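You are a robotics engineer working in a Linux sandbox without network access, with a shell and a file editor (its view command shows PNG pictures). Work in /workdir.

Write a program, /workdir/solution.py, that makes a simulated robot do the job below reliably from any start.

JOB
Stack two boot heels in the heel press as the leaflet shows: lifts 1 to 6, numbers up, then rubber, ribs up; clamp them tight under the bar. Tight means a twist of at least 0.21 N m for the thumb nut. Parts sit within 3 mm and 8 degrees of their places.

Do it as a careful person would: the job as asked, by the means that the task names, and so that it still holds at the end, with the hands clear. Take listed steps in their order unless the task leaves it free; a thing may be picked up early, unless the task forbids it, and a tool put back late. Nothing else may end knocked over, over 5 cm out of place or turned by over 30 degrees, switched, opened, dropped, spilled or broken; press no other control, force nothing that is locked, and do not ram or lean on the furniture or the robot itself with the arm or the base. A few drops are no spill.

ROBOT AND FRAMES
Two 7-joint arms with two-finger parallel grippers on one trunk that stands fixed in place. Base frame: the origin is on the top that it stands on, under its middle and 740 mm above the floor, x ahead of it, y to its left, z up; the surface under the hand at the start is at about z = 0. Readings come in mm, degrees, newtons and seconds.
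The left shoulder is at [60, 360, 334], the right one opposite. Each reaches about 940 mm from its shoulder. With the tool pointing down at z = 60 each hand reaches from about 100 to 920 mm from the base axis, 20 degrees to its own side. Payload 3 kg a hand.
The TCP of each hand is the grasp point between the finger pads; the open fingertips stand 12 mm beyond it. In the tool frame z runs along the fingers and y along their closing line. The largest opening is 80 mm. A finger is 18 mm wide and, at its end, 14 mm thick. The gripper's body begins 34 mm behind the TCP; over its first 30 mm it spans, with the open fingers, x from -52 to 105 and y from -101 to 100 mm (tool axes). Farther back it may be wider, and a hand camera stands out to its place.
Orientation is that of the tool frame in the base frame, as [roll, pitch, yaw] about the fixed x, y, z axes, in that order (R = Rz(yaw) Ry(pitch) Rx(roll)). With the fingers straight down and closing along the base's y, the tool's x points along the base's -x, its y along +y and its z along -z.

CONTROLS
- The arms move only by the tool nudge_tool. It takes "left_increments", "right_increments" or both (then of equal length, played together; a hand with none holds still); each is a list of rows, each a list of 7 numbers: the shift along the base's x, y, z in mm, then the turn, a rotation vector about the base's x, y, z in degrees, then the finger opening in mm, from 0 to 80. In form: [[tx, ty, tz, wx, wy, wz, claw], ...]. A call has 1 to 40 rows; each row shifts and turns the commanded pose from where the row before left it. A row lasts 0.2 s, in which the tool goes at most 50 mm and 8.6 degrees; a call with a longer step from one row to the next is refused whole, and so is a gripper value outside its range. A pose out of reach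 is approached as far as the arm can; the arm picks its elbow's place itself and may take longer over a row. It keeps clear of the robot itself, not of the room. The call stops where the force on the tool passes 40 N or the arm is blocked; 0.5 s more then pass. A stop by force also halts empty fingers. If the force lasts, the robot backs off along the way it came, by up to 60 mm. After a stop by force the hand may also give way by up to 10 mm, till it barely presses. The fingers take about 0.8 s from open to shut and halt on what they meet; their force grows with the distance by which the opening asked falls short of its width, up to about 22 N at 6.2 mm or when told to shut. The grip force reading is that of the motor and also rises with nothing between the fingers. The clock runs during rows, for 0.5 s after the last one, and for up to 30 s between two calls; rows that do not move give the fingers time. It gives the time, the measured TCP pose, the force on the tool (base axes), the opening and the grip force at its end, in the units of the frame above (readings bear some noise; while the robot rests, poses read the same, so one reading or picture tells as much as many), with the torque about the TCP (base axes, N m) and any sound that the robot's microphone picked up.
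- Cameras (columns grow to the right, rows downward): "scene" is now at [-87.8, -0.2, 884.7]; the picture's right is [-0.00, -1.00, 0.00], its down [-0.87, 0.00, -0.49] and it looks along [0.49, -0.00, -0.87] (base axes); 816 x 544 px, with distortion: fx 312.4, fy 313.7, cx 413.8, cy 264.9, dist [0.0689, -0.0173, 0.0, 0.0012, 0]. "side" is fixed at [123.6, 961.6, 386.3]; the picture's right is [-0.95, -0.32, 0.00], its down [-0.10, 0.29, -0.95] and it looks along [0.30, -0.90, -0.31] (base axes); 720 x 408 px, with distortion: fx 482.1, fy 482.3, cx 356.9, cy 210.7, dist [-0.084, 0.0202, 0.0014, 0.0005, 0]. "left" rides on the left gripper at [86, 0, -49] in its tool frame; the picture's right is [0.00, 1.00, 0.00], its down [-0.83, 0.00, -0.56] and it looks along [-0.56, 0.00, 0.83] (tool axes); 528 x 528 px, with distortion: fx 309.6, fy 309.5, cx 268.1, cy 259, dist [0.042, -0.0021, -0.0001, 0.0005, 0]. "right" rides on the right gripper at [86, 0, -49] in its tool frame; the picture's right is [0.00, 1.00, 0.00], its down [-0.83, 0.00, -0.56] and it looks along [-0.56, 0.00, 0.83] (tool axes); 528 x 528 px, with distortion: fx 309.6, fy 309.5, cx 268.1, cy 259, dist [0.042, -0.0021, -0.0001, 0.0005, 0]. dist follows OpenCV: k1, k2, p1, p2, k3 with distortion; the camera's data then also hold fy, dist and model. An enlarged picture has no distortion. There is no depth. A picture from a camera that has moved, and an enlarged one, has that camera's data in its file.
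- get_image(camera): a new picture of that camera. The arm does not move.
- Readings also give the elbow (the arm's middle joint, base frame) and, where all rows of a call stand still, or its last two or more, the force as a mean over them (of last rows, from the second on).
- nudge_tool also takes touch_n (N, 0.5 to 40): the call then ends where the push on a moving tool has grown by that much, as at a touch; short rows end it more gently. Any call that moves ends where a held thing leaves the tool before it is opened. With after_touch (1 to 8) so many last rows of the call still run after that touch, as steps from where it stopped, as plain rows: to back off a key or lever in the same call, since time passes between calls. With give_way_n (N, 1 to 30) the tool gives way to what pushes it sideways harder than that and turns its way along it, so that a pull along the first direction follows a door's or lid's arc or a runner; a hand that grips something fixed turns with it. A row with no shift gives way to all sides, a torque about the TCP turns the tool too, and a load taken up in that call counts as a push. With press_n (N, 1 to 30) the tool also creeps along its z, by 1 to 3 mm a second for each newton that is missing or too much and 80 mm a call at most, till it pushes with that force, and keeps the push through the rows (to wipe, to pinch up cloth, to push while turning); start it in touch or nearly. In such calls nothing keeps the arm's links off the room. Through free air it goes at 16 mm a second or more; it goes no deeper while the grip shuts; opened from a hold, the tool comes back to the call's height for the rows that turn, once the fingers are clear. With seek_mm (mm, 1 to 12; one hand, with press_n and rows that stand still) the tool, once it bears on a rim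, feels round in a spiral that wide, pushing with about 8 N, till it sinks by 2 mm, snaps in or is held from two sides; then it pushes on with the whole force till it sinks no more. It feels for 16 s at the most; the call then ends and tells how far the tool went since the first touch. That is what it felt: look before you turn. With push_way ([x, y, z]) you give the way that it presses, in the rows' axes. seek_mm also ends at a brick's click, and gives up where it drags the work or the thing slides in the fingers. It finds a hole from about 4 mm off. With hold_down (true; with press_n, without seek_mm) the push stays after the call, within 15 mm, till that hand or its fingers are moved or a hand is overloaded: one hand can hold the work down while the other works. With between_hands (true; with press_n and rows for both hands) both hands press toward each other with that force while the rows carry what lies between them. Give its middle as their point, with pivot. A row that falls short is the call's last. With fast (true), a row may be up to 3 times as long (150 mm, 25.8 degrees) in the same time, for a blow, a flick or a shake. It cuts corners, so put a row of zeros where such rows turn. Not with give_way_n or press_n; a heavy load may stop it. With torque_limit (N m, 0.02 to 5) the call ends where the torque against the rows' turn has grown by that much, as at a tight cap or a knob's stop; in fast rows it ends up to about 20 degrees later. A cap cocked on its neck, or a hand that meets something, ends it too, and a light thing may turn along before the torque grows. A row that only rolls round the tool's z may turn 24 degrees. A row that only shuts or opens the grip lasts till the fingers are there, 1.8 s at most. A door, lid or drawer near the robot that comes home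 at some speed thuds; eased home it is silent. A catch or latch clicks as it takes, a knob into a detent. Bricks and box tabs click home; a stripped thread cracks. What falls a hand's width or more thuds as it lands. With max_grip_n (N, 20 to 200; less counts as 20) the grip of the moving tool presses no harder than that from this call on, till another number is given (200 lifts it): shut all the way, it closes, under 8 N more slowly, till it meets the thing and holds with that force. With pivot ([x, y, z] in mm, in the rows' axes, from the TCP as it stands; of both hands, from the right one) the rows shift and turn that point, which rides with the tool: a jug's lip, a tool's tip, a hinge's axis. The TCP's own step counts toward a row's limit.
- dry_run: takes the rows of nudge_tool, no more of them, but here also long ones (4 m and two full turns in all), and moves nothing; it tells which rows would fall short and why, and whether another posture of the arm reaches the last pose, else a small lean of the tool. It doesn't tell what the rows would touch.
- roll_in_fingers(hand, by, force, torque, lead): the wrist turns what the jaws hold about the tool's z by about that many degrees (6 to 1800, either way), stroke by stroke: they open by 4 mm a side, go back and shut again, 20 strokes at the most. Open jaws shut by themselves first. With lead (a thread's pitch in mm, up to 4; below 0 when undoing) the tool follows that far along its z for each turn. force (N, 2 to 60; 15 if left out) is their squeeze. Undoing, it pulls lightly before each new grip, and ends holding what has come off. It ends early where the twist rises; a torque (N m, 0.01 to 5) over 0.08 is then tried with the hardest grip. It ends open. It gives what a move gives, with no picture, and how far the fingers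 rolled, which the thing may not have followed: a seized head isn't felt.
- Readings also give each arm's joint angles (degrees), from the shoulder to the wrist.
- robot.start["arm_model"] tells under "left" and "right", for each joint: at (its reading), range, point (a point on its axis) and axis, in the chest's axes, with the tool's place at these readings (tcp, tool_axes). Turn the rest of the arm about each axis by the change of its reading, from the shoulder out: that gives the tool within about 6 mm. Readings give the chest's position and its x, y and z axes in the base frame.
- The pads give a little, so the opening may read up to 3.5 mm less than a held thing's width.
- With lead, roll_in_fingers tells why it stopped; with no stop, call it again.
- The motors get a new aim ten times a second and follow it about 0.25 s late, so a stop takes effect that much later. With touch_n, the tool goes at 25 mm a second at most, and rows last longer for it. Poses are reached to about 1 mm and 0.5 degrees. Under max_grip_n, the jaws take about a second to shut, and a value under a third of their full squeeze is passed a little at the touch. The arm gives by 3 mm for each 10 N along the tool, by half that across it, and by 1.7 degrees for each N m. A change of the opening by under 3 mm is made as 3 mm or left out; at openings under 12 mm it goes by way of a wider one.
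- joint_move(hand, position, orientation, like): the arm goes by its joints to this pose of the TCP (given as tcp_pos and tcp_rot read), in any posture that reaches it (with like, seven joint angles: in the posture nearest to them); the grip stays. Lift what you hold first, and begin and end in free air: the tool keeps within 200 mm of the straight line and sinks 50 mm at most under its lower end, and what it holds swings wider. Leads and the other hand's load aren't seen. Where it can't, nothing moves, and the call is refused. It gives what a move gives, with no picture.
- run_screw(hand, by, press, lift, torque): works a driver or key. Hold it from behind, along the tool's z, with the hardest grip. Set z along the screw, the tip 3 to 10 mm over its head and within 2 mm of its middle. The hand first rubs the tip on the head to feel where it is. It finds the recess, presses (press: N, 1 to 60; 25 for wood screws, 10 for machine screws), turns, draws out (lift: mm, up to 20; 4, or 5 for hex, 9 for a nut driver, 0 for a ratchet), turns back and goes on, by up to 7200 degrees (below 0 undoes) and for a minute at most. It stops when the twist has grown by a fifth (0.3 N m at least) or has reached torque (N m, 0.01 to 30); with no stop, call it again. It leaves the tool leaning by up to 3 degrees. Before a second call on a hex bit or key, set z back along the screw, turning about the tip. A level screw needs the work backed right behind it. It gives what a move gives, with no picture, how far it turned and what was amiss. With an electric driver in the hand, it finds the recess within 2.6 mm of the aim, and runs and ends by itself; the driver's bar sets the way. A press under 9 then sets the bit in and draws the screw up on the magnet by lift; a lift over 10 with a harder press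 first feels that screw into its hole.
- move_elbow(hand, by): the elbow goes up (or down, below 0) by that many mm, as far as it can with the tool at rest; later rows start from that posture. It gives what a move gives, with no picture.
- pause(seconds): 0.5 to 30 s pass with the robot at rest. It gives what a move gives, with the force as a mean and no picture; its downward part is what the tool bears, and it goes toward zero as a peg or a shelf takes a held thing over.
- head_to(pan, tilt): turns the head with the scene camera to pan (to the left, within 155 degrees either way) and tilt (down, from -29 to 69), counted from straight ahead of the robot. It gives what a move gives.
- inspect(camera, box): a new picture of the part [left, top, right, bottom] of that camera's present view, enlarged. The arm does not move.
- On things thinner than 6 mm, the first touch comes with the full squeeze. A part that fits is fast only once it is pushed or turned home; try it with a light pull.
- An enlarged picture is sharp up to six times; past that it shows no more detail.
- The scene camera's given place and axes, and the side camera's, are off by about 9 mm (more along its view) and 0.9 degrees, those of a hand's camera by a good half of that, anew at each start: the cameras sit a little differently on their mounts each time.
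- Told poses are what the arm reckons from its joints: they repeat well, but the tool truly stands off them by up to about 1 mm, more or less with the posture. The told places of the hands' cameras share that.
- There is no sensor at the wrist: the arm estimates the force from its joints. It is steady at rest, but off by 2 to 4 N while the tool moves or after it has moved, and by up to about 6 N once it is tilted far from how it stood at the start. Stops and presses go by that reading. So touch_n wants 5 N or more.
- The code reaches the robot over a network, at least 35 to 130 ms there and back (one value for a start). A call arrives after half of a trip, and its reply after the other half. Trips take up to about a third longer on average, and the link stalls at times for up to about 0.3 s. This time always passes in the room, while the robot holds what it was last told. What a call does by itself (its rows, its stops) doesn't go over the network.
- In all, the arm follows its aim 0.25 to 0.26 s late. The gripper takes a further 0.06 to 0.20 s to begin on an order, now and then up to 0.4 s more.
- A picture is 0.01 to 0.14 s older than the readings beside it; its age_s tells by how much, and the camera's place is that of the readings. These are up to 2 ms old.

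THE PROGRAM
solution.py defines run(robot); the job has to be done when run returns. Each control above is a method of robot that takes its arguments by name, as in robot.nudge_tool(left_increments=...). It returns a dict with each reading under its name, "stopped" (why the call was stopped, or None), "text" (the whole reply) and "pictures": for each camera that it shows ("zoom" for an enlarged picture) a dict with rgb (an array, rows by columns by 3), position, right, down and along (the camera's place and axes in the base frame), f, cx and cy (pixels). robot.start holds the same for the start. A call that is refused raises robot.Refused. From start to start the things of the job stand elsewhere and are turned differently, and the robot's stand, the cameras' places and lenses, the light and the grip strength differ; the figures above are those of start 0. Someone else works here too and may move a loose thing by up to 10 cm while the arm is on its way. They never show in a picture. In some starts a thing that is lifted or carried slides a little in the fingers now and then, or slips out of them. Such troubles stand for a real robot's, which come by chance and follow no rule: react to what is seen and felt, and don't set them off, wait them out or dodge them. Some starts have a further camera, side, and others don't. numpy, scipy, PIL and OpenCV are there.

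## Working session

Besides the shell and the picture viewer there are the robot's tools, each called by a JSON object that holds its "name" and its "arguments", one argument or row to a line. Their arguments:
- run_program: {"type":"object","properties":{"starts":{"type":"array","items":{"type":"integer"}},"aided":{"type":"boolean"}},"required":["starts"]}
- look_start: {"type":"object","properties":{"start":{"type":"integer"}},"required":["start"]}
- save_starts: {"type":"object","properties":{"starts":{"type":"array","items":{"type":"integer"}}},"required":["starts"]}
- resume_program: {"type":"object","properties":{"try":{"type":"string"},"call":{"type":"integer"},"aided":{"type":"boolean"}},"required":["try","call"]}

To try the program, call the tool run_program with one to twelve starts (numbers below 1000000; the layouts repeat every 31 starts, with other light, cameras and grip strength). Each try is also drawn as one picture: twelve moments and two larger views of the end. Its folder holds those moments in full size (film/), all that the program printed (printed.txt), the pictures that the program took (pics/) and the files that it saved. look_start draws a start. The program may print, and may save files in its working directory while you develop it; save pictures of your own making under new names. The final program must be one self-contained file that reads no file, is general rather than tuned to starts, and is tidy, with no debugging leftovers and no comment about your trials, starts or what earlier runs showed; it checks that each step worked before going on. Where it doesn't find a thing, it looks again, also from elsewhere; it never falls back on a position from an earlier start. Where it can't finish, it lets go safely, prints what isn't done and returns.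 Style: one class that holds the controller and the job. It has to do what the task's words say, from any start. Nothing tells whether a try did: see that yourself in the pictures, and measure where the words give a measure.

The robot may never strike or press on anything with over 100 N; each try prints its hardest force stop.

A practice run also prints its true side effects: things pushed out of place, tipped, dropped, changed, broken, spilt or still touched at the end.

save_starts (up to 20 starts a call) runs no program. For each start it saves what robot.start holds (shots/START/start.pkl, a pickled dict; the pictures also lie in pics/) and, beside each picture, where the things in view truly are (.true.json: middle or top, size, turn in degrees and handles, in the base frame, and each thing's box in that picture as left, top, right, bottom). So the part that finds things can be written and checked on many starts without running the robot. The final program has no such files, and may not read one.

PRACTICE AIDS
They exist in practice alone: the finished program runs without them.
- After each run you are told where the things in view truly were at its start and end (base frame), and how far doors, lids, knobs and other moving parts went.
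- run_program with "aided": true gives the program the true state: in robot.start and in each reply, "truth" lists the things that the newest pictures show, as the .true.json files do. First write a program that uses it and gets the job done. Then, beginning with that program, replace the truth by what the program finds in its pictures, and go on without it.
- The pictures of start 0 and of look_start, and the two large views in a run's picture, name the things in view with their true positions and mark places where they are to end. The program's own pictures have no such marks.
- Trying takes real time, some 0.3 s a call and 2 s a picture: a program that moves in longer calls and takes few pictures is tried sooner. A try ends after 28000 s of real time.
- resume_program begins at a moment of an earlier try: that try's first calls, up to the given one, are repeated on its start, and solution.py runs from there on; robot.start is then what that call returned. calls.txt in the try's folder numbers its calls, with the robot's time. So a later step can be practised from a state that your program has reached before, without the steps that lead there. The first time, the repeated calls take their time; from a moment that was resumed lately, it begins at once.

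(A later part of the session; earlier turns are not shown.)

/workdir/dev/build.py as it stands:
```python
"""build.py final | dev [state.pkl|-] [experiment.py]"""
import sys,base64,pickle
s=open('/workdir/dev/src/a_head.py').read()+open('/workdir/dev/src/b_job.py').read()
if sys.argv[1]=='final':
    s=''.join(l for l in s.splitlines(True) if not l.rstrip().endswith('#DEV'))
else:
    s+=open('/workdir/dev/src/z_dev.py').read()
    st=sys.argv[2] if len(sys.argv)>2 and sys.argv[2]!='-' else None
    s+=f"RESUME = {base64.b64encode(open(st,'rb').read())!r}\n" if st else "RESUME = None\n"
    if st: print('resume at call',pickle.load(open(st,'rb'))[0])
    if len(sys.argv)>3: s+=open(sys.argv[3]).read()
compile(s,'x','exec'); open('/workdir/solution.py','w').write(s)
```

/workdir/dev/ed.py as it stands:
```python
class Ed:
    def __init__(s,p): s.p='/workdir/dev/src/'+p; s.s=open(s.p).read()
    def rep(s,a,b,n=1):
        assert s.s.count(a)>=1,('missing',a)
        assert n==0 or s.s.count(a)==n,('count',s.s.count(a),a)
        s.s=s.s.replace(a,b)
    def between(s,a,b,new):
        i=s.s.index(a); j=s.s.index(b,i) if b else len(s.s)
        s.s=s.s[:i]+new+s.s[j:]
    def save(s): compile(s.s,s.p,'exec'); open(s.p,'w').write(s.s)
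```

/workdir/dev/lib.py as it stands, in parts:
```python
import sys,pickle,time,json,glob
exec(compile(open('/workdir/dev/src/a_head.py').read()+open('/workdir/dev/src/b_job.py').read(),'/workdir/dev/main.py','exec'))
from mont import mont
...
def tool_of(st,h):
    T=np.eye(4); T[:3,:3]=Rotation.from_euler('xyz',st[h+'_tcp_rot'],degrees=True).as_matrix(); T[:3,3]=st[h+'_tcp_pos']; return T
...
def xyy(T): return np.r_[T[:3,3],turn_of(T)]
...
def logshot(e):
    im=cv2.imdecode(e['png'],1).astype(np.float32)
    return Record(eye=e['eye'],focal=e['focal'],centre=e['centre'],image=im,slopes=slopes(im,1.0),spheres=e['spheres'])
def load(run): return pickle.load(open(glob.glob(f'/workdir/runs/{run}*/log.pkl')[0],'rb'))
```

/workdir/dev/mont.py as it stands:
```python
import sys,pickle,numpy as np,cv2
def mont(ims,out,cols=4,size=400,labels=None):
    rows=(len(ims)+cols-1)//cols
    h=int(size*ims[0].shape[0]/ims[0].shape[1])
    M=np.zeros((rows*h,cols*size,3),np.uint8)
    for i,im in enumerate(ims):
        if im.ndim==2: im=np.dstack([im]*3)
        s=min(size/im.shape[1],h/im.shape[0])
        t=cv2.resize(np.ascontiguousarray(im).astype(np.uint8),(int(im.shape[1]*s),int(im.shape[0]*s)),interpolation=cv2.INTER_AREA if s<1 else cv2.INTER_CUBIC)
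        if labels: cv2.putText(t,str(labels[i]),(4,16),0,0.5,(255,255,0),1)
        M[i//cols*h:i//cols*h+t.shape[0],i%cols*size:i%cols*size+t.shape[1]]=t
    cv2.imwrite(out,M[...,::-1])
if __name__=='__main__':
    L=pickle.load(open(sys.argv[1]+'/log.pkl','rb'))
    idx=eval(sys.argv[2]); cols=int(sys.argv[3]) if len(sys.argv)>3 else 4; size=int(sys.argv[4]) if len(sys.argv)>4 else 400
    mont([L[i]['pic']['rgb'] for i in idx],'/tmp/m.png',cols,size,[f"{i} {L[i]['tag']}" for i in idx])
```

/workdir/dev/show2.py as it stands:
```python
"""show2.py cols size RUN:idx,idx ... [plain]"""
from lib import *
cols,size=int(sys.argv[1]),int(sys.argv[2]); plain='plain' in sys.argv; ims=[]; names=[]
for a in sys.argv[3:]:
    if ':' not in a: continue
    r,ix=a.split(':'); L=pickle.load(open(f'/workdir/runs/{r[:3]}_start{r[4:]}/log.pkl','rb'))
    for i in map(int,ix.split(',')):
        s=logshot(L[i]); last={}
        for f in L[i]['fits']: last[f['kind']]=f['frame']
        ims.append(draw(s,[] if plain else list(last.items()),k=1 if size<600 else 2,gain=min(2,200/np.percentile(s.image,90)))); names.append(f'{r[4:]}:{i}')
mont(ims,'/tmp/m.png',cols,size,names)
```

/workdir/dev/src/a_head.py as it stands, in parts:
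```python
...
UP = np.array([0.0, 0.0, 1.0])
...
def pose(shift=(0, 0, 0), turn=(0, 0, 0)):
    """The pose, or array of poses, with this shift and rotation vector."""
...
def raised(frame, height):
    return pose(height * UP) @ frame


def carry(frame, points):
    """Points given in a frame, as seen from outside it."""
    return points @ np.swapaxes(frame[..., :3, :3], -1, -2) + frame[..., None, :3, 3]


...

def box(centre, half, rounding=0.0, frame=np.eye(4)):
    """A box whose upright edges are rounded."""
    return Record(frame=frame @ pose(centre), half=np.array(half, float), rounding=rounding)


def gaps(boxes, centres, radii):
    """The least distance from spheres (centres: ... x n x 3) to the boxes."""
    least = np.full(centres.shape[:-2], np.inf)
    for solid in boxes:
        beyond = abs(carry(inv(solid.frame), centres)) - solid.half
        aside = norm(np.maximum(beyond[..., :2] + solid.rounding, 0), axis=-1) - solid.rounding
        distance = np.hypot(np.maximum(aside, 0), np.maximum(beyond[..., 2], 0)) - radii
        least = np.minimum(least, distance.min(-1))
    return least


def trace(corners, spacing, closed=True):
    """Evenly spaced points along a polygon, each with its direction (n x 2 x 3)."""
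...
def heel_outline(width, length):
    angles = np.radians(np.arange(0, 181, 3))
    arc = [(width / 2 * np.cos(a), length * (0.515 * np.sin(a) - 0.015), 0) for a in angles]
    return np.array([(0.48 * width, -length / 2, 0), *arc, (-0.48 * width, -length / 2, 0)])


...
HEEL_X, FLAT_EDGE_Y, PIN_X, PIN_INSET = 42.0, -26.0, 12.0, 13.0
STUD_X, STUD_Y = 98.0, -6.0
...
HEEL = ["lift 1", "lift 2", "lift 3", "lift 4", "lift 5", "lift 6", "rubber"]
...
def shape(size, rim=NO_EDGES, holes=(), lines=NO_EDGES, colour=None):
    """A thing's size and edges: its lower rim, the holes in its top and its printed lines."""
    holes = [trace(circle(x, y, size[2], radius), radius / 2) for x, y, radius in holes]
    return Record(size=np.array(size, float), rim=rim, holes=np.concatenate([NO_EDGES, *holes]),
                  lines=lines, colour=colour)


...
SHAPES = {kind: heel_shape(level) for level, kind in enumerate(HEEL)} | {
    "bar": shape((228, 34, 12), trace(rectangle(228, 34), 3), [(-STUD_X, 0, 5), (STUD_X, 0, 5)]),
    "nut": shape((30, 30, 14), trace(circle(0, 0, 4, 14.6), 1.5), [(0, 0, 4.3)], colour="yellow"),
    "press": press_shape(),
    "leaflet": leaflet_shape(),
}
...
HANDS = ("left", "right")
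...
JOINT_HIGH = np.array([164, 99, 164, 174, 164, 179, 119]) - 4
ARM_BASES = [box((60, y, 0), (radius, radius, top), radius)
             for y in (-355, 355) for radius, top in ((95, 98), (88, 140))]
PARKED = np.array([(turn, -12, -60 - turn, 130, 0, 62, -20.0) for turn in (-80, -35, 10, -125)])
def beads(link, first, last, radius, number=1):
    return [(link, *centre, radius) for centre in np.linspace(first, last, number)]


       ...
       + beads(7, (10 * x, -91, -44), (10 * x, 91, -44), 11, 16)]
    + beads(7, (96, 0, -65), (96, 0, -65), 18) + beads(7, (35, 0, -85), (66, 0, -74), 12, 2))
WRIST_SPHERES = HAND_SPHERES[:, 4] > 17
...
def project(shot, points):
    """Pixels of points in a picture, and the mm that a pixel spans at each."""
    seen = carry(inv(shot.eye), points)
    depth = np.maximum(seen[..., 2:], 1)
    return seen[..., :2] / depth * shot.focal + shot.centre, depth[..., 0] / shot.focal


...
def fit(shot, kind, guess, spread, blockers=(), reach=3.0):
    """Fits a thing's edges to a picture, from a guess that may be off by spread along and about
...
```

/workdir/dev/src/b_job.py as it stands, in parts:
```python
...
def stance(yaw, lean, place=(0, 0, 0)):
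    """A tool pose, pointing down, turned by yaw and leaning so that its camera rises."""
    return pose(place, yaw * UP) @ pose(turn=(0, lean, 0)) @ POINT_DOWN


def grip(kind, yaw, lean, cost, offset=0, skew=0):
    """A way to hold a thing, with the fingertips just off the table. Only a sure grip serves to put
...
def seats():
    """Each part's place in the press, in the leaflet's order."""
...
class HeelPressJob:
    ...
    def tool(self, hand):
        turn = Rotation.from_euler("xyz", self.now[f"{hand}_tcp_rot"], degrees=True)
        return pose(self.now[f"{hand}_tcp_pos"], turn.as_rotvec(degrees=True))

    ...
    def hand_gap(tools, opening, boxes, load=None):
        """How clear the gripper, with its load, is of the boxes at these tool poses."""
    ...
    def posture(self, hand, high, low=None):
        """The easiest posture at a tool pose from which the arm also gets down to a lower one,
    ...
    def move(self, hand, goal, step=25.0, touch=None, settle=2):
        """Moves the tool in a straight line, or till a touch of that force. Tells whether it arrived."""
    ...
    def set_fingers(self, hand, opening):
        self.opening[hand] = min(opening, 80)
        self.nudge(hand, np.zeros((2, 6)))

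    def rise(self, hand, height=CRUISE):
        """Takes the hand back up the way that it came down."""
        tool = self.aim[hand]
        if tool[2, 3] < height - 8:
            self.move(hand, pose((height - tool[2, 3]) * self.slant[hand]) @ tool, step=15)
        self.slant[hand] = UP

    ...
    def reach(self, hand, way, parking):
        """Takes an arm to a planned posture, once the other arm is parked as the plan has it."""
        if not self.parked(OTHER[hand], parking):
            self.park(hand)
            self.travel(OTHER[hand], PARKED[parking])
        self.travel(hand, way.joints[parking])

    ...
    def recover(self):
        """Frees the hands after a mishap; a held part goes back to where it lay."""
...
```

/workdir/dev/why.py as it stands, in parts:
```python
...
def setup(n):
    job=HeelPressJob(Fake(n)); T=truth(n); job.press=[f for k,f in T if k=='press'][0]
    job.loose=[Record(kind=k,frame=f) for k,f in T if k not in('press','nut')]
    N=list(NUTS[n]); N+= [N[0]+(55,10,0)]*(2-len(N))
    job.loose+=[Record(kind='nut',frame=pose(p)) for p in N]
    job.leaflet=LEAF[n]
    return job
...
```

```bash
cd /workdir/dev; python3 - <<'E'
from ed import Ed
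e=Ed('a_head.py')
e.rep('''def box(centre, half, rounding=0.0, frame=np.eye(4)):
    """A box whose upright edges are rounded."""
    return Record(frame=frame @ pose(centre), half=np.array(half, float), rounding=rounding)''','''def box(centre, half, rounding=0.0, frame=np.eye(4), skin=0.0):
    """A box whose upright edges are rounded, with a skin round it that is to stay free."""
    return Record(frame=frame @ pose(centre), half=np.array(half, float), rounding=rounding, skin=skin)''')
e.rep("least = np.minimum(least, distance.min(-1))","least = np.minimum(least, distance.min(-1) - solid.skin)")
e.rep('''ARM_BASES = [box((60, y, 0), (radius, radius, top), radius)
             for y in (-355, 355) for radius, top in ((95, 98), (88, 140))]''','''ARM_BASES = [box((60, y, 0), (88, 88, 140), 88, skin=15) for y in (-355, 355)]''')
e.save()
E
cat > t.py <<'E'
from why import *
for n in range(31):
    job=setup(n); P=job.press
    if P[1,3]<150: continue
    o=[]
    for side in (0,180):
      for lean in (20,30):
        best=None
        for off in range(-16,100,4):
            g=grip('bar',0,lean,0,off); T=P@job.seats[14].frame@pose(turn=side*UP)@g.tool
            if job.hand_gap(raised(T,15)[None],41,ARM_BASES).min()>2.5: best=off;break
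        o.append(best)
    bar=[t for t in job.loose if t.kind=='bar'][0]
    print(n,xyy(P)[[0,1,5]].round(),'bar',xyy(inv(P)@bar.frame)[[0,1,5]].round(),o)
E
python3 t.py
```

```text
1 [262. 305. -87.] bar [18. 94.  1.] [-8, -16, None, None]
3 [230. 288. -89.] bar [-9. 97.  5.] [20, 12, None, None]
6 [272. 312. -86.] bar [ 24. 103.  -1.] [-16, -16, -16, 80]
7 [239. 292. -93.] bar [ -9. 107.  -6.] [24, 16, None, None]
9 [257. 297. -76.] bar [  9. 118. -17.] [-16, -16, -16, None]
10 [ 244.  401. -101.] bar [ -4. 119.   7.] [None, None, 4, -4]
17 [ 221.  312. -103.] bar [  5. 124.  20.] [84, 76, 96, 88]
19 [ 235.  293. -104.] bar [-53. 116.  22.] [56, 48, 92, 84]
20 [245. 299. -97.] bar [-22. 108.   2.] [32, 24, None, 92]
21 [255. 289. -89.] bar [  9. 120.   0.] [-8, -16, None, None]
22 [247. 200. -91.] bar [  8. 114.   3.] [-16, -16, -16, -16]
24 [219. 299. -87.] bar [ -8. 157.   1.] [32, 24, None, None]
27 [233. 309. -78.] bar [ 37. 127. -20.] [12, 4, None, None]
30 [ 238.  411. -100.] bar [ -5. 105.   8.] [None, None, 4, -4]
```

```bash
cd /workdir/runs; f=029_start11/notes.txt; p(){ awk -F'[][]' -v a=$1 -v b=$2 '$2>=a && $2<=b' $f | cut -c1-200; echo; }; p 130 136; p 186 193; p 280 293; p 422 433
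```

```text
[130]   fit#38 lift 2 at [202.4  25.6 115.7] d [-0.1  0.2 -0.2  0.  -0.1 -0.2] seen 1.00 match 0.93 holes 1.00
[130]   fit#38 press at [198.   68.2   0.2] d [-1.2 -0.1  0.7 -0.   0.   0. ] seen 0.32 match 0.94 holes 0.00
[131]     nudge l t247 [201.4  26.   87.9] q [ 18  20  50 142 -29  59   4]  F [0.3 0.2 0.7] w 57.90 
[132]   fit#39 lift 2 at [201.4  26.4  71.1] d [ 0.  -0.  -0.1 -0.  -0.   0.1] seen 1.00 match 0.92 holes 1.00
[132]   fit#39 press at [197.9  68.3  -0.1] d [-0.2 -0.2 -0.3  0.  -0.  -0. ] seen 0.30 match 0.98 holes 0.00
[133]     nudge l t249 [202.1  26.2  81.4] q [ 19  22  49 141 -30  59   4]  F [ 1.  -0.4 -0.5] w 57.90 
[134]     nudge l t251 [202.   25.6  70.9] q [ 20  24  48 141 -32  58   6]  F [0.9 0.1 0.8] w 57.90 stopped in row 8 (left hand): the force on the tool changed by as much as was asked; the commanded p
[135]     nudge l t252 [202.2  25.5  70.8] q [ 20  24  48 141 -32  58   6]  F [-0.1  0.8  2.3] w 57.90 stopped in row 3 (left hand): the force on the tool changed by as much as was asked; the commande
[136]   fit#40 lift 2 at [202.   25.7  54. ] d [ 0.2 -0.1 -0.1  0.   0.2 -0. ] seen 1.00 match 0.98 holes 1.00
[136] thread [ 0.54  0.42 33.11] 0.98 18.00

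[186]     joint l t348 [201.7  25.8 134.5] q [  74   -4   -6  156   -7   37 -196] [-2.  0.  2. -0.  0.  0.  0.] F [1.  1.  0.4] w 57.90 
[187]     nudge l t349 [201.7  25.8 134.6] q [  74   -4   -6  156   -7   37 -196]  F [1.  1.  0.3] w 57.90 
[188]   fit#63 lift 2 at [202.3  25.9 119.8] d [ 0.1  0.1  0.  -0.2  0.3  0. ] seen 0.98 match 0.87 holes 1.00
[188]   fit#63 press at [198.2  69.1   0.1] d [-0.7  0.4  0.  -0.   0.  -0. ] seen 0.37 match 0.91 holes 0.00
[189]     nudge l t350 [201.7  27.   85.9] q [  73    5   -5  157   -7   28 -196]  F [-0.7  0.4  0.4] w 57.90 
[190]   fit#64 lift 2 at [202.1  27.   71.1] d [ 0.1 -0.1 -0.   0.   0.1 -0.1] seen 0.98 match 0.91 holes 1.00
[190]   fit#64 press at [198.1  67.9  -0.4] d [ 1.2 -0.1 -0.5  0.   0.  -0. ] seen 0.28 match 0.92 holes 0.00
[191]     nudge l t352 [201.6  26.1  79.3] q [  73    6   -5  157   -7   27 -195]  F [-0.5 -0.5 -0.2] w 57.90 
[192]     nudge l t357 [202.   26.   35.7] q [  72   15   -4  155   -7   19 -194]  F [-0.7  0.5  0.1] w 57.90 
[193]   fit#65 lift 2 at [202.4  25.9  21.3] d [ 0.1 -0.   0.4 -0.   0.2 -0. ] seen 0.98 match 0.62 holes 0.31
[193] thread [-0.09  0.5   0.28] 0.62 0.00

[280]     joint r t521 [200.9 110.3 133. ] q [ 59  19  16 124 -12  58  -7] [ 0. -0. -0. -0. -0.  0.  0.] F [-0.9  0.8 -1.3] w 57.90 
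[281]     nudge r t522 [200.7 110.1 132.6] q [ 59  19  16 124 -12  58  -7]  F [-1.3  1.2 -0.5] w 57.90 
[282]   fit#101 lift 2 at [201.2 109.9 116.9] d [ 0.5  0.4  0.  -0.   0.2 -0. ] seen 0.98 match 0.97 holes 0.96
[282]   fit#101 press at [197.8  68.2  -0.6] d [ 0.   0.3 -0.5  0.   0.  -0.1] seen 0.24 match 0.98 holes 0.00
[283]     nudge r t523 [200.5 110.3  85.7] q [ 59  24  16 124 -15  53  -5]  F [ 1.   0.7 -0.3] w 57.90 
[284]   fit#102 lift 2 at [200.8 110.1  70.3] d [-0.1 -0.2  0.3 -0.   0.2 -0. ] seen 0.99 match 0.93 holes 1.00
[284]   fit#102 press at [197.6  68.2  -0.7] d [-0.  -0.2 -0.1  0.   0.   0.1] seen 0.19 match 0.99 holes 0.00
[285]     nudge r t525 [200.6 110.1  80. ] q [ 59  25  15 124 -15  52  -4]  F [ 1.2  0.8 -2.1] w 57.90 
[286]     nudge r t527 [200.4 109.4  62.5] q [ 60  28  15 124 -16  51  -4]  F [ 0.  -0.3 -1.2] w 57.90 stopped in row 10 (right hand): the force on the tool changed by as much as was asked; the comman
[287]     nudge r t528 [200.5 109.4  62.5] q [ 60  28  15 124 -16  51  -4]  F [ 0.9 -2.   0.9] w 57.90 stopped in row 3 (right hand): the force on the tool changed by as much as was asked; the command
[288]   fit#103 lift 2 at [201.  109.2  46.9] d [ 0.   0.2 -0.2 -0.  -0.  -0. ] seen 0.98 match 0.95 holes 0.69
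[288] thread [ 0.99 -0.08 26.79] 0.95 3.00
[289]     nudge r t530 [200.1 110.9  85.3] q [ 59  25  16 123 -15  54  -5]  F [-0.7  0.6 -1.5] w 57.90 
[290]   fit#104 lift 2 at [200.2 110.7  69.7] d [-0.1 -0.1 -0.1  0.  -0.1  0. ] seen 1.00 match 0.95 holes 1.00
[290]   fit#104 press at [197.4  68.2  -0.9] d [-0.  -0.2 -0.2  0.   0.  -0. ] seen 0.19 match 1.00 holes 0.00
[291]     nudge r t532 [200.2 111.2  79.7] q [ 59  26  16 123 -15  53  -4]  F [-0.1  1.3 -0.9] w 57.90 
[292]     nudge r t533 [200.4 111.4  76.7] q [ 59  26  16 123 -16  53  -4]  F [-0.3  1.1 -0.7] w 57.90 stopped in row 4 (right hand): the force on the tool changed by as much as was asked; the command
[293]   fit#105 lift 2 at [200.5 111.3  61.4] d [-0.  -0.   0.2 -0.  -0.1 -0. ] seen 1.00 match 0.88 holes 1.00
[293] thread [-1.02 -0.16 41.03] 0.88 3.00

[422]     nudge r t747 [197.9 111.5  86. ] q [ 61  24  14 124 -14  53  -5]  F [-0.2  1.   0.1] w 51.50 
[423]   fit#142 lift 4 at [198.5 110.   70.4] d [ 0.8  0.2  0.   0.  -0.  -0.1] seen 0.97 match 0.92 holes 1.00
[423]   fit#142 press at [197.8  68.6  -0.5] d [-0.  -0.1 -0.1  0.   0.   0. ] seen 0.19 match 0.94 holes 0.00
[424]     nudge r t749 [198.  112.4  80.5] q [ 61  25  14 124 -14  52  -5]  F [-0.8  0.5 -0.1] w 51.50 
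[425]     nudge r t750 [197.7 113.4  76.8] q [ 61  26  14 123 -15  52  -5]  F [-1.6  0.8 -0.5] w 51.50 stopped in row 5 (right hand): the force on the tool changed by as much as was asked; the command
[426]   fit#143 lift 4 at [198.3 111.8  61.3] d [ 0.  -0.1  0.1  0.   0.1  0.1] seen 0.97 match 0.95 holes 1.00
[426] thread [-1.25  0.32 26.69] 0.95 0.00
[427]     nudge r t752 [197.5 110.5  85.7] q [ 61  24  14 124 -14  53  -6]  F [ 0.2  0.7 -1.7] w 51.50 
[428]   fit#144 lift 4 at [197.9 109.4  70.2] d [-0.5 -0.1  0.1  0.   0.1  0.1] seen 0.97 match 0.95 holes 1.00
[428]   fit#144 press at [197.6  68.6  -0.6] d [-0.  -0.1 -0.2  0.   0.  -0. ] seen 0.22 match 0.94 holes 0.00
[429]     nudge r t753 [197.6 110.6  79.3] q [ 61  25  14 124 -14  52  -5]  F [-0.1  0.2 -1.1] w 51.50 
[430]     nudge r t756 [197.9 110.4  61.9] q [ 61  28  14 124 -15  50  -5]  F [ 0.  -1.6 -0.1] w 51.50 stopped in row 11 (right hand): the force on the tool changed by as much as was asked; the comman
[431]     nudge r t757 [198.  110.4  61.8] q [ 61  28  14 124 -15  50  -5]  F [ 0.3 -1.7  0.7] w 51.50 stopped in row 3 (right hand): the force on the tool changed by as much as was asked; the command
[432]   fit#145 lift 4 at [198.2 109.   46.1] d [ 0.3 -0.2 -0.2  0.   0.1  0.1] seen 0.99 match 0.94 holes 0.54
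[432] thread [ 1.22  0.5  11.91] 0.94 0.00
[433]     nudge r t758 [196.3 110.9  85.8] q [ 61  24  14 124 -14  54  -5]  F [-0.3  1.4 -0.8] w 51.50 
```

```bash
cd /workdir/dev; python3 show2.py 3 520 029_11:39,40,65,102,103,145 plain
```

```text
(no output)
```

View /tmp/m.png

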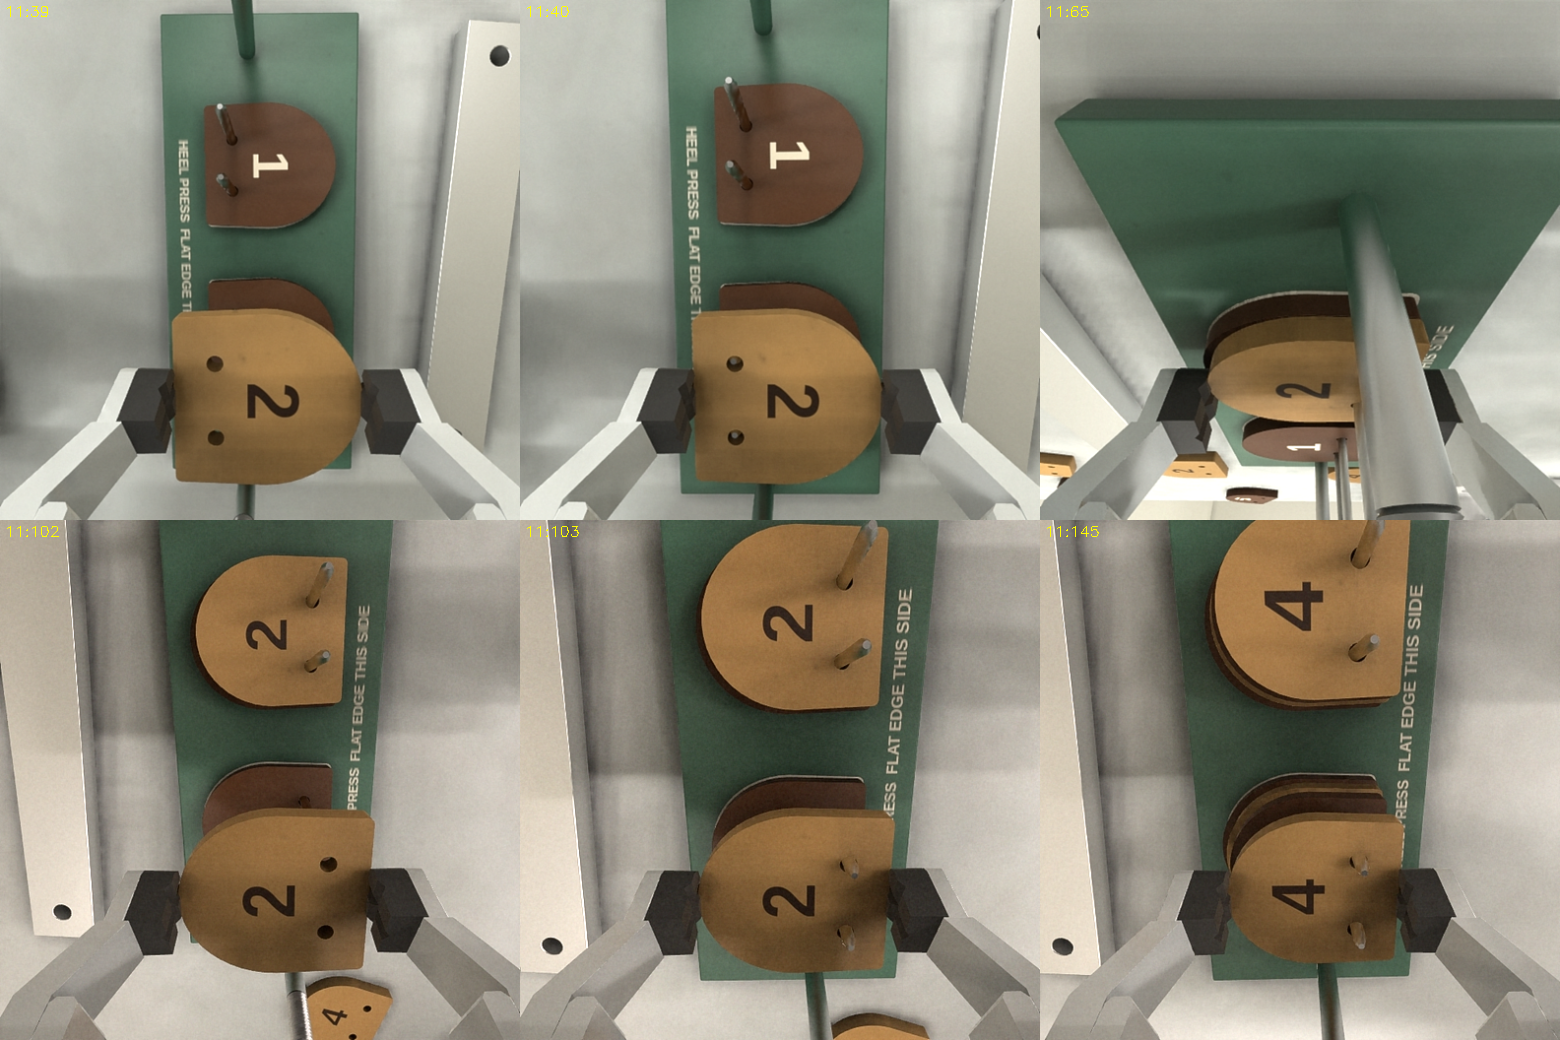

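```bash
cd /workdir/runs; f=029_start17/notes.txt; p(){ awk -F'[][]' -v a=$1 -v b=$2 '$2>=a && $2<=b' $f | cut -c1-200; echo; }; p 233 240; p 730 734;  f=029_start5/notes.txt; p 59 66; cd ../dev; cat > t.py <<'E'
from lib import *
ims=[]
for n in range(31):
    st=pickle.load(open(f'/workdir/shots/{n}/start.pkl','rb'))
    if 'side' not in st['pictures']: continue
    p=st['pictures']['side']; eye=np.eye(4); eye[:3]=np.c_[p['right'],p['down'],p['along'],p['position']]
    for h in HANDS:
        T=tool_of(st,h); c=carry(T,np.array([[0,0,-60.]])); s=Record(eye=eye,focal=p['f'],centre=np.array([p['cx'],p['cy']]))
        uv,sc=project(s,c); u,v=uv[0]; r=130/sc[0]
        if r<u<720-r and r*.7<v<408-r*.7 and sc[0]<1.4: ims.append((sc[0],p['rgb'][max(0,int(v-r)):int(v+r),int(u-r):int(u+r)],f'{n}{h}'))
ims.sort(key=lambda a:a[0]); print([(round(a[0],2),a[2]) for a in ims])
mont([a[1] for a in ims[:4]],'/tmp/m.png',2,600,[a[2] for a in ims[:4]])
E
python3 t.py
```

```text
[233]     nudge r t407 [234.2 351.8  45.9] q [58 60 17 72 21 56 68]  F [ 2.2  0.1 -1.7] w 60.10 
[234]     nudge r t409 [233.4 351.7 135.7] q [57 50 17 76 21 61 72]  F [ 2.  -0.4 -2. ] w 60.10 
[235]   fit#68 press at [221.7 312.7   0.1] d [-0.1  0.3 -0.1  0.   0.  -0.1] seen 0.46 match 0.93 holes 0.00
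[235]   fit#68 lift 3 at [233.4 353.1  29.7] d [-0.  -0.1  1.6 -0.1  0.4  0.3] seen 1.00 match 0.98 holes 0.69
[235] seated lift 3 [-0.04 -0.12  1.64] [-0.13  0.42  0.27] 0.98 0.69
[235] checkpoint 6
[235] plan lift 4 1 [348.16 120.74] right 3.34 2 direct [-24.  24.  88.] [-0.  0.]
[236]     joint r t412 [414.5 112.  133.1] q [ 38  32  10 103  21  65  42] [-0.  0.  1. -0. -0.  0.  0.] F [ 1.5 -0.1 -1.8] w 60.10 
[237]     nudge r t415 [373.9 117.5  61.4] q [ 40  37  11 108  23  54  41]  F [ 2.9  1.2 -0.8] w 57.10 
[238]   fit#69 lift 4 at [350.8 121.5  -0. ] d [ 0.9  0.5 -0.  -0.  -0.  -1.6] seen 1.00 match 1.00 holes 1.00
[239]     nudge r t417 [361.8 119.6  36.3] q [ 41  39  12 109  23  51  41]  F [ 1.7  0.1 -0.4] w 57.10 
[240]     nudge r t418 [352.6 121.8  19.9] q [ 41  41  12 109  24  49  41]  F [ 2.7 -0.1 -0.9] w 57.10 stopped in row 7 (right hand): the force on the tool changed by as much as was asked; the command
[240] TROUBLE a finger met something beside the lift 4

[730]     joint r t1253 [358.6 158.2 133.7] q [ 28  25  34 129  41   7 100] [-0.  0.  0.  0.  0. -0.  0.] F [1.9 0.2 0.7] w 40.60 
[731]     nudge r t1255 [359.  159.5 130.4] q [ 28  26  34 129  41   7 100]  F [ 1.2 -0.5  0.5] w 40.60 
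[732]   fit#228 bar at [345.4 282.6  -0. ] d [ 0.2 -0.  -0.   0.  -0.   0. ] seen 0.73 match 0.99 holes 0.92
[733]     nudge r t1257 [353.1 212.8  36.1] q [ 38  44  28 116  42   0  97]  F [ 1.5  0.3 -0.3] w 40.60 
[734]     nudge r t1258 [352.9 219.7  27.4] q [ 40  46  27 114  42   0  97]  F [1.8 0.7 0.3] w 40.60 stopped in row 5 (right hand): the force on the tool changed by as much as was asked; the commanded
[734] TROUBLE a finger met something beside the bar

[59]     nudge r t102 [209.9  69.8  30.4] q [ 43  26  22 139  55  25  40]  F [-1.3 -0.2 -2.1] w 64.50 
[60]     nudge r t105 [210.   69.1 134.9] q [ 43   8  22 144  49  38  52]  F [-0.6  0.8 -0.7] w 64.50 
[61]   fit#23 press at [225.8 107.2   0.1] d [-0.2  0.2 -0.3  0.   0.   0.1] seen 0.74 match 0.92 holes 0.00
[61]   fit#23 lift 1 at [209.9  68.4  13.7] d [-0.5  0.4 -0.4  1.8 -0.3 -0. ] seen 1.00 match 0.98 holes 0.62
[61] seated lift 1 [-0.48  0.4  -0.42] [ 1.78 -0.26 -0.03] 0.98 0.62
[61] checkpoint 1
[61] plan lift 1 -1 [185.14 383.13] right 15.47 0 [296.18   7.83] [-44.  36.  95.] [-0.64 -3.82]
[62]     joint r t112 [315.2 343.5 132. ] q [46 63 23 59 29 75 66] [ 1. -0. -2. -0.  1.  1. -0.] F [-1.9 -0.4 -0.1] w 64.50 
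[63]     nudge r t114 [233.  369.2  60.7] q [52 67 24 63 30 64 64]  F [-1.2  0.3  0.1] w 67.60 
[64]   fit#24 lift 1 at [183.7 381.4   0. ] d [ 0.3 -0.4  0.  -0.  -0.  -1.4] seen 1.00 match 0.97 holes 1.00
[65]     nudge r t115 [203.2 376.5  35.5] q [54 70 25 64 30 61 64]  F [-0.8 -0.6 -1.5] w 67.60 
[66]     nudge r t118 [185.4 382.2  19.4] q [56 72 25 62 30 59 64]  F [-0.3  0.1 -0.4] w 67.60 
[66] TROUBLE a finger met something beside the lift 1

[(np.float64(1.07), '12left'), (np.float64(1.1), '25left'), (np.float64(1.11), '0left'), (np.float64(1.19), '3left'), (np.float64(1.23), '14left'), (np.float64(1.26), '28right')]
```

View /tmp/m.png

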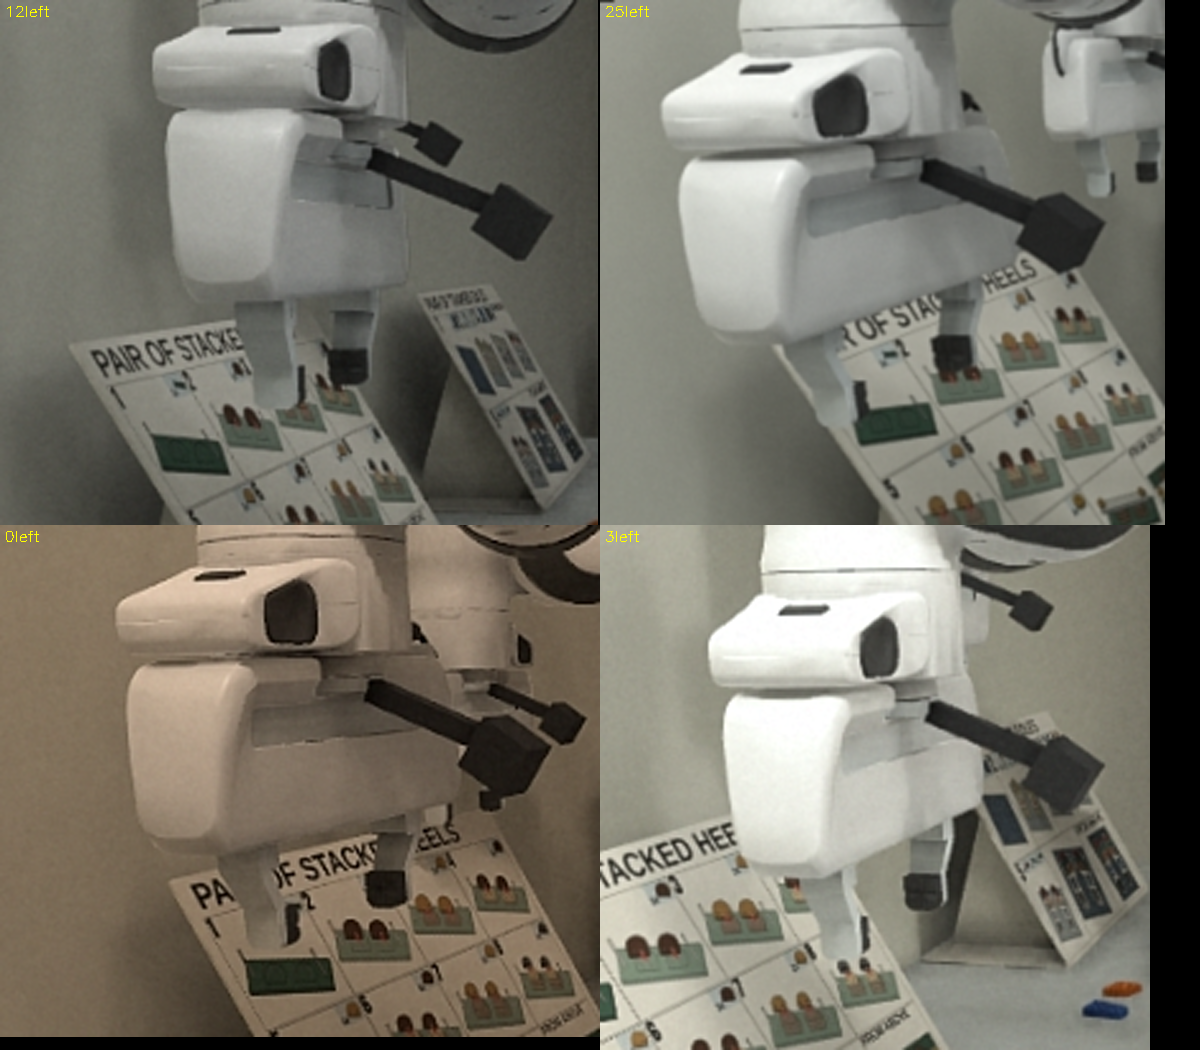

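```bash
cd /workdir/dev; cat > e13.py <<'E'
def EXPERIMENT(job):
    job.recover()
    done = False
    for hand, side, yaw in (("right", 1, 180), ("left", -1, 0), ("left", 1, 180), ("right", -1, 0)):
        F = job.press @ pose((side * STUD_X, STUD_Y, 0)) @ stance(yaw, 0)
        at = lambda x, y, z: raised(F @ pose((-x, -y, 0)), z)
        w = job.posture(hand, at(-40, 0, 135), at(-40, 0, 30))
        if w and w.costs.min() < 8: break
    print(hand, side, w.costs)
    job.reach(hand, w, w.costs.argmin()); job.set_fingers(hand, 80)
    for y in (0, 15, -15, 35, -35, 60, -60, 85):
        row = []
        for x in (-16, -23, -30, -38, -46, -54, -62):
            if abs(y) in (35, 60) and x == -16: row.append("  . "); continue
            job.move(hand, at(x, y, 105 if abs(y) in (35, 60) else 75))
            ok = job.move(hand, at(x, y, 28 if x > -30 else 17), step=2.5, touch=6)
            row.append(f"{job.tool(hand)[2, 3] - 89:4.0f}" if not ok else "  - ")
            job.move(hand, raised(job.tool(hand), 75 - job.tool(hand)[2, 3]))
            if ok and x < -23: break
        job.rise(hand)
        print(y, *row)
E
python3 build.py dev ../runs/029_start5/state_00.pkl e13.py
```

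```text
resume at call 34
```

{"name": "resume_program", "arguments": {
  "try": "029_start5",
  "call": 34
}}

```text
start 5: the program ran to its end; ended at 399 s after 129 calls; force stops 0; side effects: none; picture: runs/033_start5/film.png
truly, at the start (base frame, mm): heel press middle [226.0, 108.0, 44.0], turned -119.0 degrees; heel lift middle [184.0, 382.0, 4.0], turned -119.0 degrees; heel lift middle [415.0, -238.0, 4.0], turned -78.0 degrees; heel lift middle [262.0, -65.0, 4.0], turned -91.0 degrees; heel lift middle [331.0, 292.0, 4.0], turned -96.0 degrees; heel lift middle [170.0, -146.0, 4.0], turned -110.0 degrees; heel lift middle [419.0, 368.0, 4.0], turned -135.0 degrees; heel lift middle [356.0, -98.0, 4.0], turned -86.0 degrees; heel lift middle [188.0, 280.0, 4.0], turned -109.0 degrees; heel lift middle [482.0, 22.0, 4.0], turned -69.0 degrees; heel lift middle [304.0, 399.0, 4.0], turned -99.0 degrees; heel lift middle [499.0, 269.0, 4.0], turned -98.0 degrees; heel lift middle [445.0, -64.0, 4.0], turned -109.0 degrees; rubber top piece middle [422.0, 263.0, 3.0], turned -72.0 degrees; rubber top piece middle [286.0, -180.0, 3.0], turned -105.0 degrees; clamp bar middle [366.0, 88.0, 6.0], turned -86.0 degrees
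truly, at the end (base frame, mm): heel press middle [226.0, 108.0, 44.0], turned -119.0 degrees; heel lift middle [184.0, 382.0, 4.0], turned -119.0 degrees; heel lift middle [415.0, -238.0, 4.0], turned -78.0 degrees; heel lift middle [261.0, -66.0, 4.0], turned -91.0 degrees; heel lift middle [331.0, 292.0, 4.0], turned -96.0 degrees; heel lift middle [170.0, -146.0, 4.0], turned -110.0 degrees; heel lift middle [419.0, 368.0, 4.0], turned -135.0 degrees; heel lift middle [356.0, -98.0, 4.0], turned -86.0 degrees; heel lift middle [188.0, 280.0, 4.0], turned -109.0 degrees; heel lift middle [482.0, 22.0, 4.0], turned -69.0 degrees; heel lift middle [304.0, 399.0, 4.0], turned -99.0 degrees; heel lift middle [499.0, 269.0, 4.0], turned -98.0 degrees; heel lift middle [445.0, -64.0, 4.0], turned -109.0 degrees; rubber top piece middle [422.0, 263.0, 3.0], turned -72.0 degrees; rubber top piece middle [286.0, -180.0, 3.0], turned -105.0 degrees; clamp bar middle [366.0, 88.0, 6.0], turned -86.0 degrees
right 1 [5.66 5.96 5.96 5.96]
0  -34   -   -45  -45  -45  -45   - 
15  -34   -   -45  -45  -45  -45   - 
-15  -34   -   -45  -45  -45  -45   - 
35   .    -   -70  -70   - 
-35   .    -    - 
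60   .    -    - 
-60   .    -   -68   - 
Traceback (most recent call last):
  File "solution.py", line 1373, in run
    (EXPERIMENT or HeelPressJob.run)(job)
    ~~~~~~~~~~~~~~~~~~~~~~~~~~~~~~~~^^^^^
  File "solution.py", line 1401, in EXPERIMENT
    job.rise(hand)
    ~~~~~~~~^^^^^^
  File "solution.py", line 773, in rise
    self.move(hand, pose((height - tool[2, 3]) * self.slant[hand]) @ tool, step=15)
    ~~~~~~~~~^^^^^^^^^^^^^^^^^^^^^^^^^^^^^^^^^^^^^^^^^^^^^^^^^^^^^^^^^^^^^^^^^^^^^^
  File "solution.py", line 762, in move
    raise RuntimeError(f"the {hand} hand did not get there ({stopped or 'out of reach'})")
RuntimeError: the right hand did not get there (out of reach)

calls 163 pictures 0 real 125
```

```bash
cd /workdir/dev; python3 - <<'E'
from ed import Ed
e=Ed('a_head.py')
e.rep('''    + beads(7, (96, 0, -65), (96, 0, -65), 18)''','''    + [bead for x in (-32, -47) for bead in beads(7, (x, -18, -52), (x, 18, -52), 8, 4)]
    + beads(7, (96, 0, -65), (96, 0, -65), 18)''')
e.save()
E
cat > t.py <<'E'
from lib import *
print([t['size'] for t in json.load(open(glob.glob('/workdir/shots/5/pics/*scene.true.json')[0]))['things'] if 'rubber' in t['name']])
cases=[]
for run in ('029_start17','029_start11','029_start5','017_start0'):
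    try: L=load(run)
    except Exception as e: continue
    for i,e in enumerate(L):
        for f in e['fits'][:1]:
            if e['cam']!='scene' and len(e['fits'])==1 and abs(f['guess'][2,3])<0.01 and f['kind'] in HEEL and not (run[-2:]=='17' and e['cam']=='left'): cases.append((run,i,e,f))
for run,i,e,f in cases:
    s=logshot(e); o=''
    if f['kind']!='rubber':
        r=fit(s,f['kind'],f['frame'],(3,3,3,0,0,3)); print(run[-2:],e['cam'][0],f['kind'][-1],f"{r.frame[2,3]:.1f}",end=' ; '); continue
    for h,sc in ((6,1),(5,1),(4.5,1),(6,.985)):
        w,l=42.4*sc,44*sc
        SHAPES['rubber']=shape((w,l,h),trace(heel_outline(w,l),2),[(sd*PIN_X,PIN_INSET-22,2.6) for sd in (-1,1)],colour='black')
        r=fit(s,'rubber',f['frame'],(3,3,3,0,0,3)); r=fit(s,'rubber',r.frame,(3,3,3,0,0,3))
        o+=f" | h{h} s{sc}: z{r.frame[2,3]:5.1f} m{r.match:.2f} h{r.holes:.2f}"
    print('\n',run[-2:],i,e['cam'],o)
E
python3 t.py
```

```text
[[42.0, 44.0, 6.0], [42.0, 44.0, 6.0]]
17 r 1 0.2 ; 17 r 1 0.6 ; 17 r 2 -0.3 ; 17 r 3 -0.1 ; 17 r 3 0.3 ; 17 r 4 -0.1 ; 17 r 5 -0.0 ; 17 r 6 -0.1 ; 17 r 6 -0.1 ; 17 r 6 -0.1 ; 17 r 6 -0.3 ; 17 r 6 -0.2 ; 
 17 149 right  | h6 s1: z -1.9 m0.97 h1.00 | h5 s1: z -0.4 m0.99 h1.00 | h4.5 s1: z  0.2 m0.99 h1.00 | h6 s0.985: z -1.0 m0.97 h1.00

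 17 165 right  | h6 s1: z -1.3 m0.99 h1.00 | h5 s1: z  0.1 m0.99 h1.00 | h4.5 s1: z  0.7 m0.99 h1.00 | h6 s0.985: z  0.4 m1.00 h1.00

 17 166 right  | h6 s1: z -1.9 m0.99 h1.00 | h5 s1: z -0.9 m0.99 h1.00 | h4.5 s1: z -0.4 m0.99 h1.00 | h6 s0.985: z  0.9 m1.00 h1.00

 17 167 right  | h6 s1: z -1.6 m0.99 h0.96 | h5 s1: z -0.6 m0.99 h0.96 | h4.5 s1: z -0.1 m0.99 h0.96 | h6 s0.985: z  0.5 m1.00 h0.92

 17 188 right  | h6 s1: z -0.9 m0.99 h0.88 | h5 s1: z  0.1 m0.99 h0.88 | h4.5 s1: z  0.6 m0.99 h0.88 | h6 s0.985: z  1.0 m1.00 h0.88

 17 189 right  | h6 s1: z -1.9 m0.96 h1.00 | h5 s1: z -0.9 m0.96 h1.00 | h4.5 s1: z -0.4 m0.96 h1.00 | h6 s0.985: z  1.1 m1.00 h1.00

 17 190 right  | h6 s1: z -1.0 m0.99 h0.85 | h5 s1: z -0.0 m0.99 h0.85 | h4.5 s1: z  0.5 m0.99 h0.85 | h6 s0.985: z  0.9 m1.00 h0.88
11 r 1 0.3 ; 11 r 1 -0.2 ; 11 r 1 0.2 ; 11 l 2 -0.0 ; 11 l 2 0.5 ; 11 l 2 2.7 ; 11 l 2 -0.2 ; 11 r 2 0.2 ; 11 l 2 -0.1 ; 11 l 3 -0.1 ; 11 l 3 -0.3 ; 11 l 4 -0.3 ; 11 r 4 -0.2 ; 11 r 4 0.1 ; 11 l 4 -0.2 ; 11 l 5 -0.3 ; 11 r 5 -0.3 ; 11 r 6 -0.3 ; 11 r 6 -0.3 ; 
 11 183 left  | h6 s1: z -1.9 m0.99 h1.00 | h5 s1: z -0.6 m0.99 h1.00 | h4.5 s1: z  0.0 m0.99 h1.00 | h6 s0.985: z -0.1 m1.00 h1.00

 11 191 right  | h6 s1: z -1.1 m0.99 h0.92 | h5 s1: z -0.1 m0.99 h0.92 | h4.5 s1: z  0.4 m0.99 h0.92 | h6 s0.985: z  0.9 m1.00 h0.88

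 11 196 right  | h6 s1: z -1.6 m1.00 h0.85 | h5 s1: z -0.2 m0.99 h0.81 | h4.5 s1: z  0.4 m0.99 h0.81 | h6 s0.985: z  0.1 m1.00 h0.85

 11 197 right  | h6 s1: z -1.1 m0.99 h1.00 | h5 s1: z  0.1 m0.99 h1.00 | h4.5 s1: z  0.7 m0.99 h1.00 | h6 s0.985: z  1.6 m1.00 h1.00

 11 198 right  | h6 s1: z -1.1 m0.99 h0.92 | h5 s1: z  0.2 m0.99 h0.88 | h4.5 s1: z  0.9 m0.97 h0.92 | h6 s0.985: z  0.6 m1.00 h0.92
t5 r 1 -0.1 ; t5 r 1 0.6 ; t5 l 1 -0.1 ; t5 l 1 0.4 ; t5 l 2 -0.0 ; t5 l 2 -0.0 ; t5 l 3 0.1 ; t5 l 3 0.2 ; t5 l 4 0.1 ; t5 r 4 0.1 ; t5 r 5 -0.1 ; t5 r 5 0.3 ; t5 r 6 -0.2 ; t5 r 6 0.0 ; 
 t5 90 left  | h6 s1: z -1.1 m0.99 h0.92 | h5 s1: z  0.3 m0.99 h0.92 | h4.5 s1: z  0.9 m0.99 h0.88 | h6 s0.985: z  0.7 m1.00 h0.92

 t5 95 left  | h6 s1: z -1.1 m0.97 h0.96 | h5 s1: z -0.0 m0.97 h0.96 | h4.5 s1: z  0.5 m0.97 h0.96 | h6 s0.985: z  0.9 m0.99 h0.88
t0 r 4 0.0 ; t0 l 4 -0.6 ; t0 l 5 -0.3 ; t0 l 5 -0.3 ; t0 l 6 -0.2 ; t0 r 6 -0.2 ; 
 t0 37 right  | h6 s1: z -1.4 m0.99 h0.88 | h5 s1: z -0.0 m0.99 h0.85 | h4.5 s1: z  0.7 m0.97 h0.92 | h6 s0.985: z  0.4 m1.00 h0.85

 t0 42 right  | h6 s1: z -1.5 m0.99 h0.88 | h5 s1: z -0.2 m0.99 h0.88 | h4.5 s1: z  0.6 m0.99 h0.88 | h6 s0.985: z  0.3 m1.00 h0.88
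```

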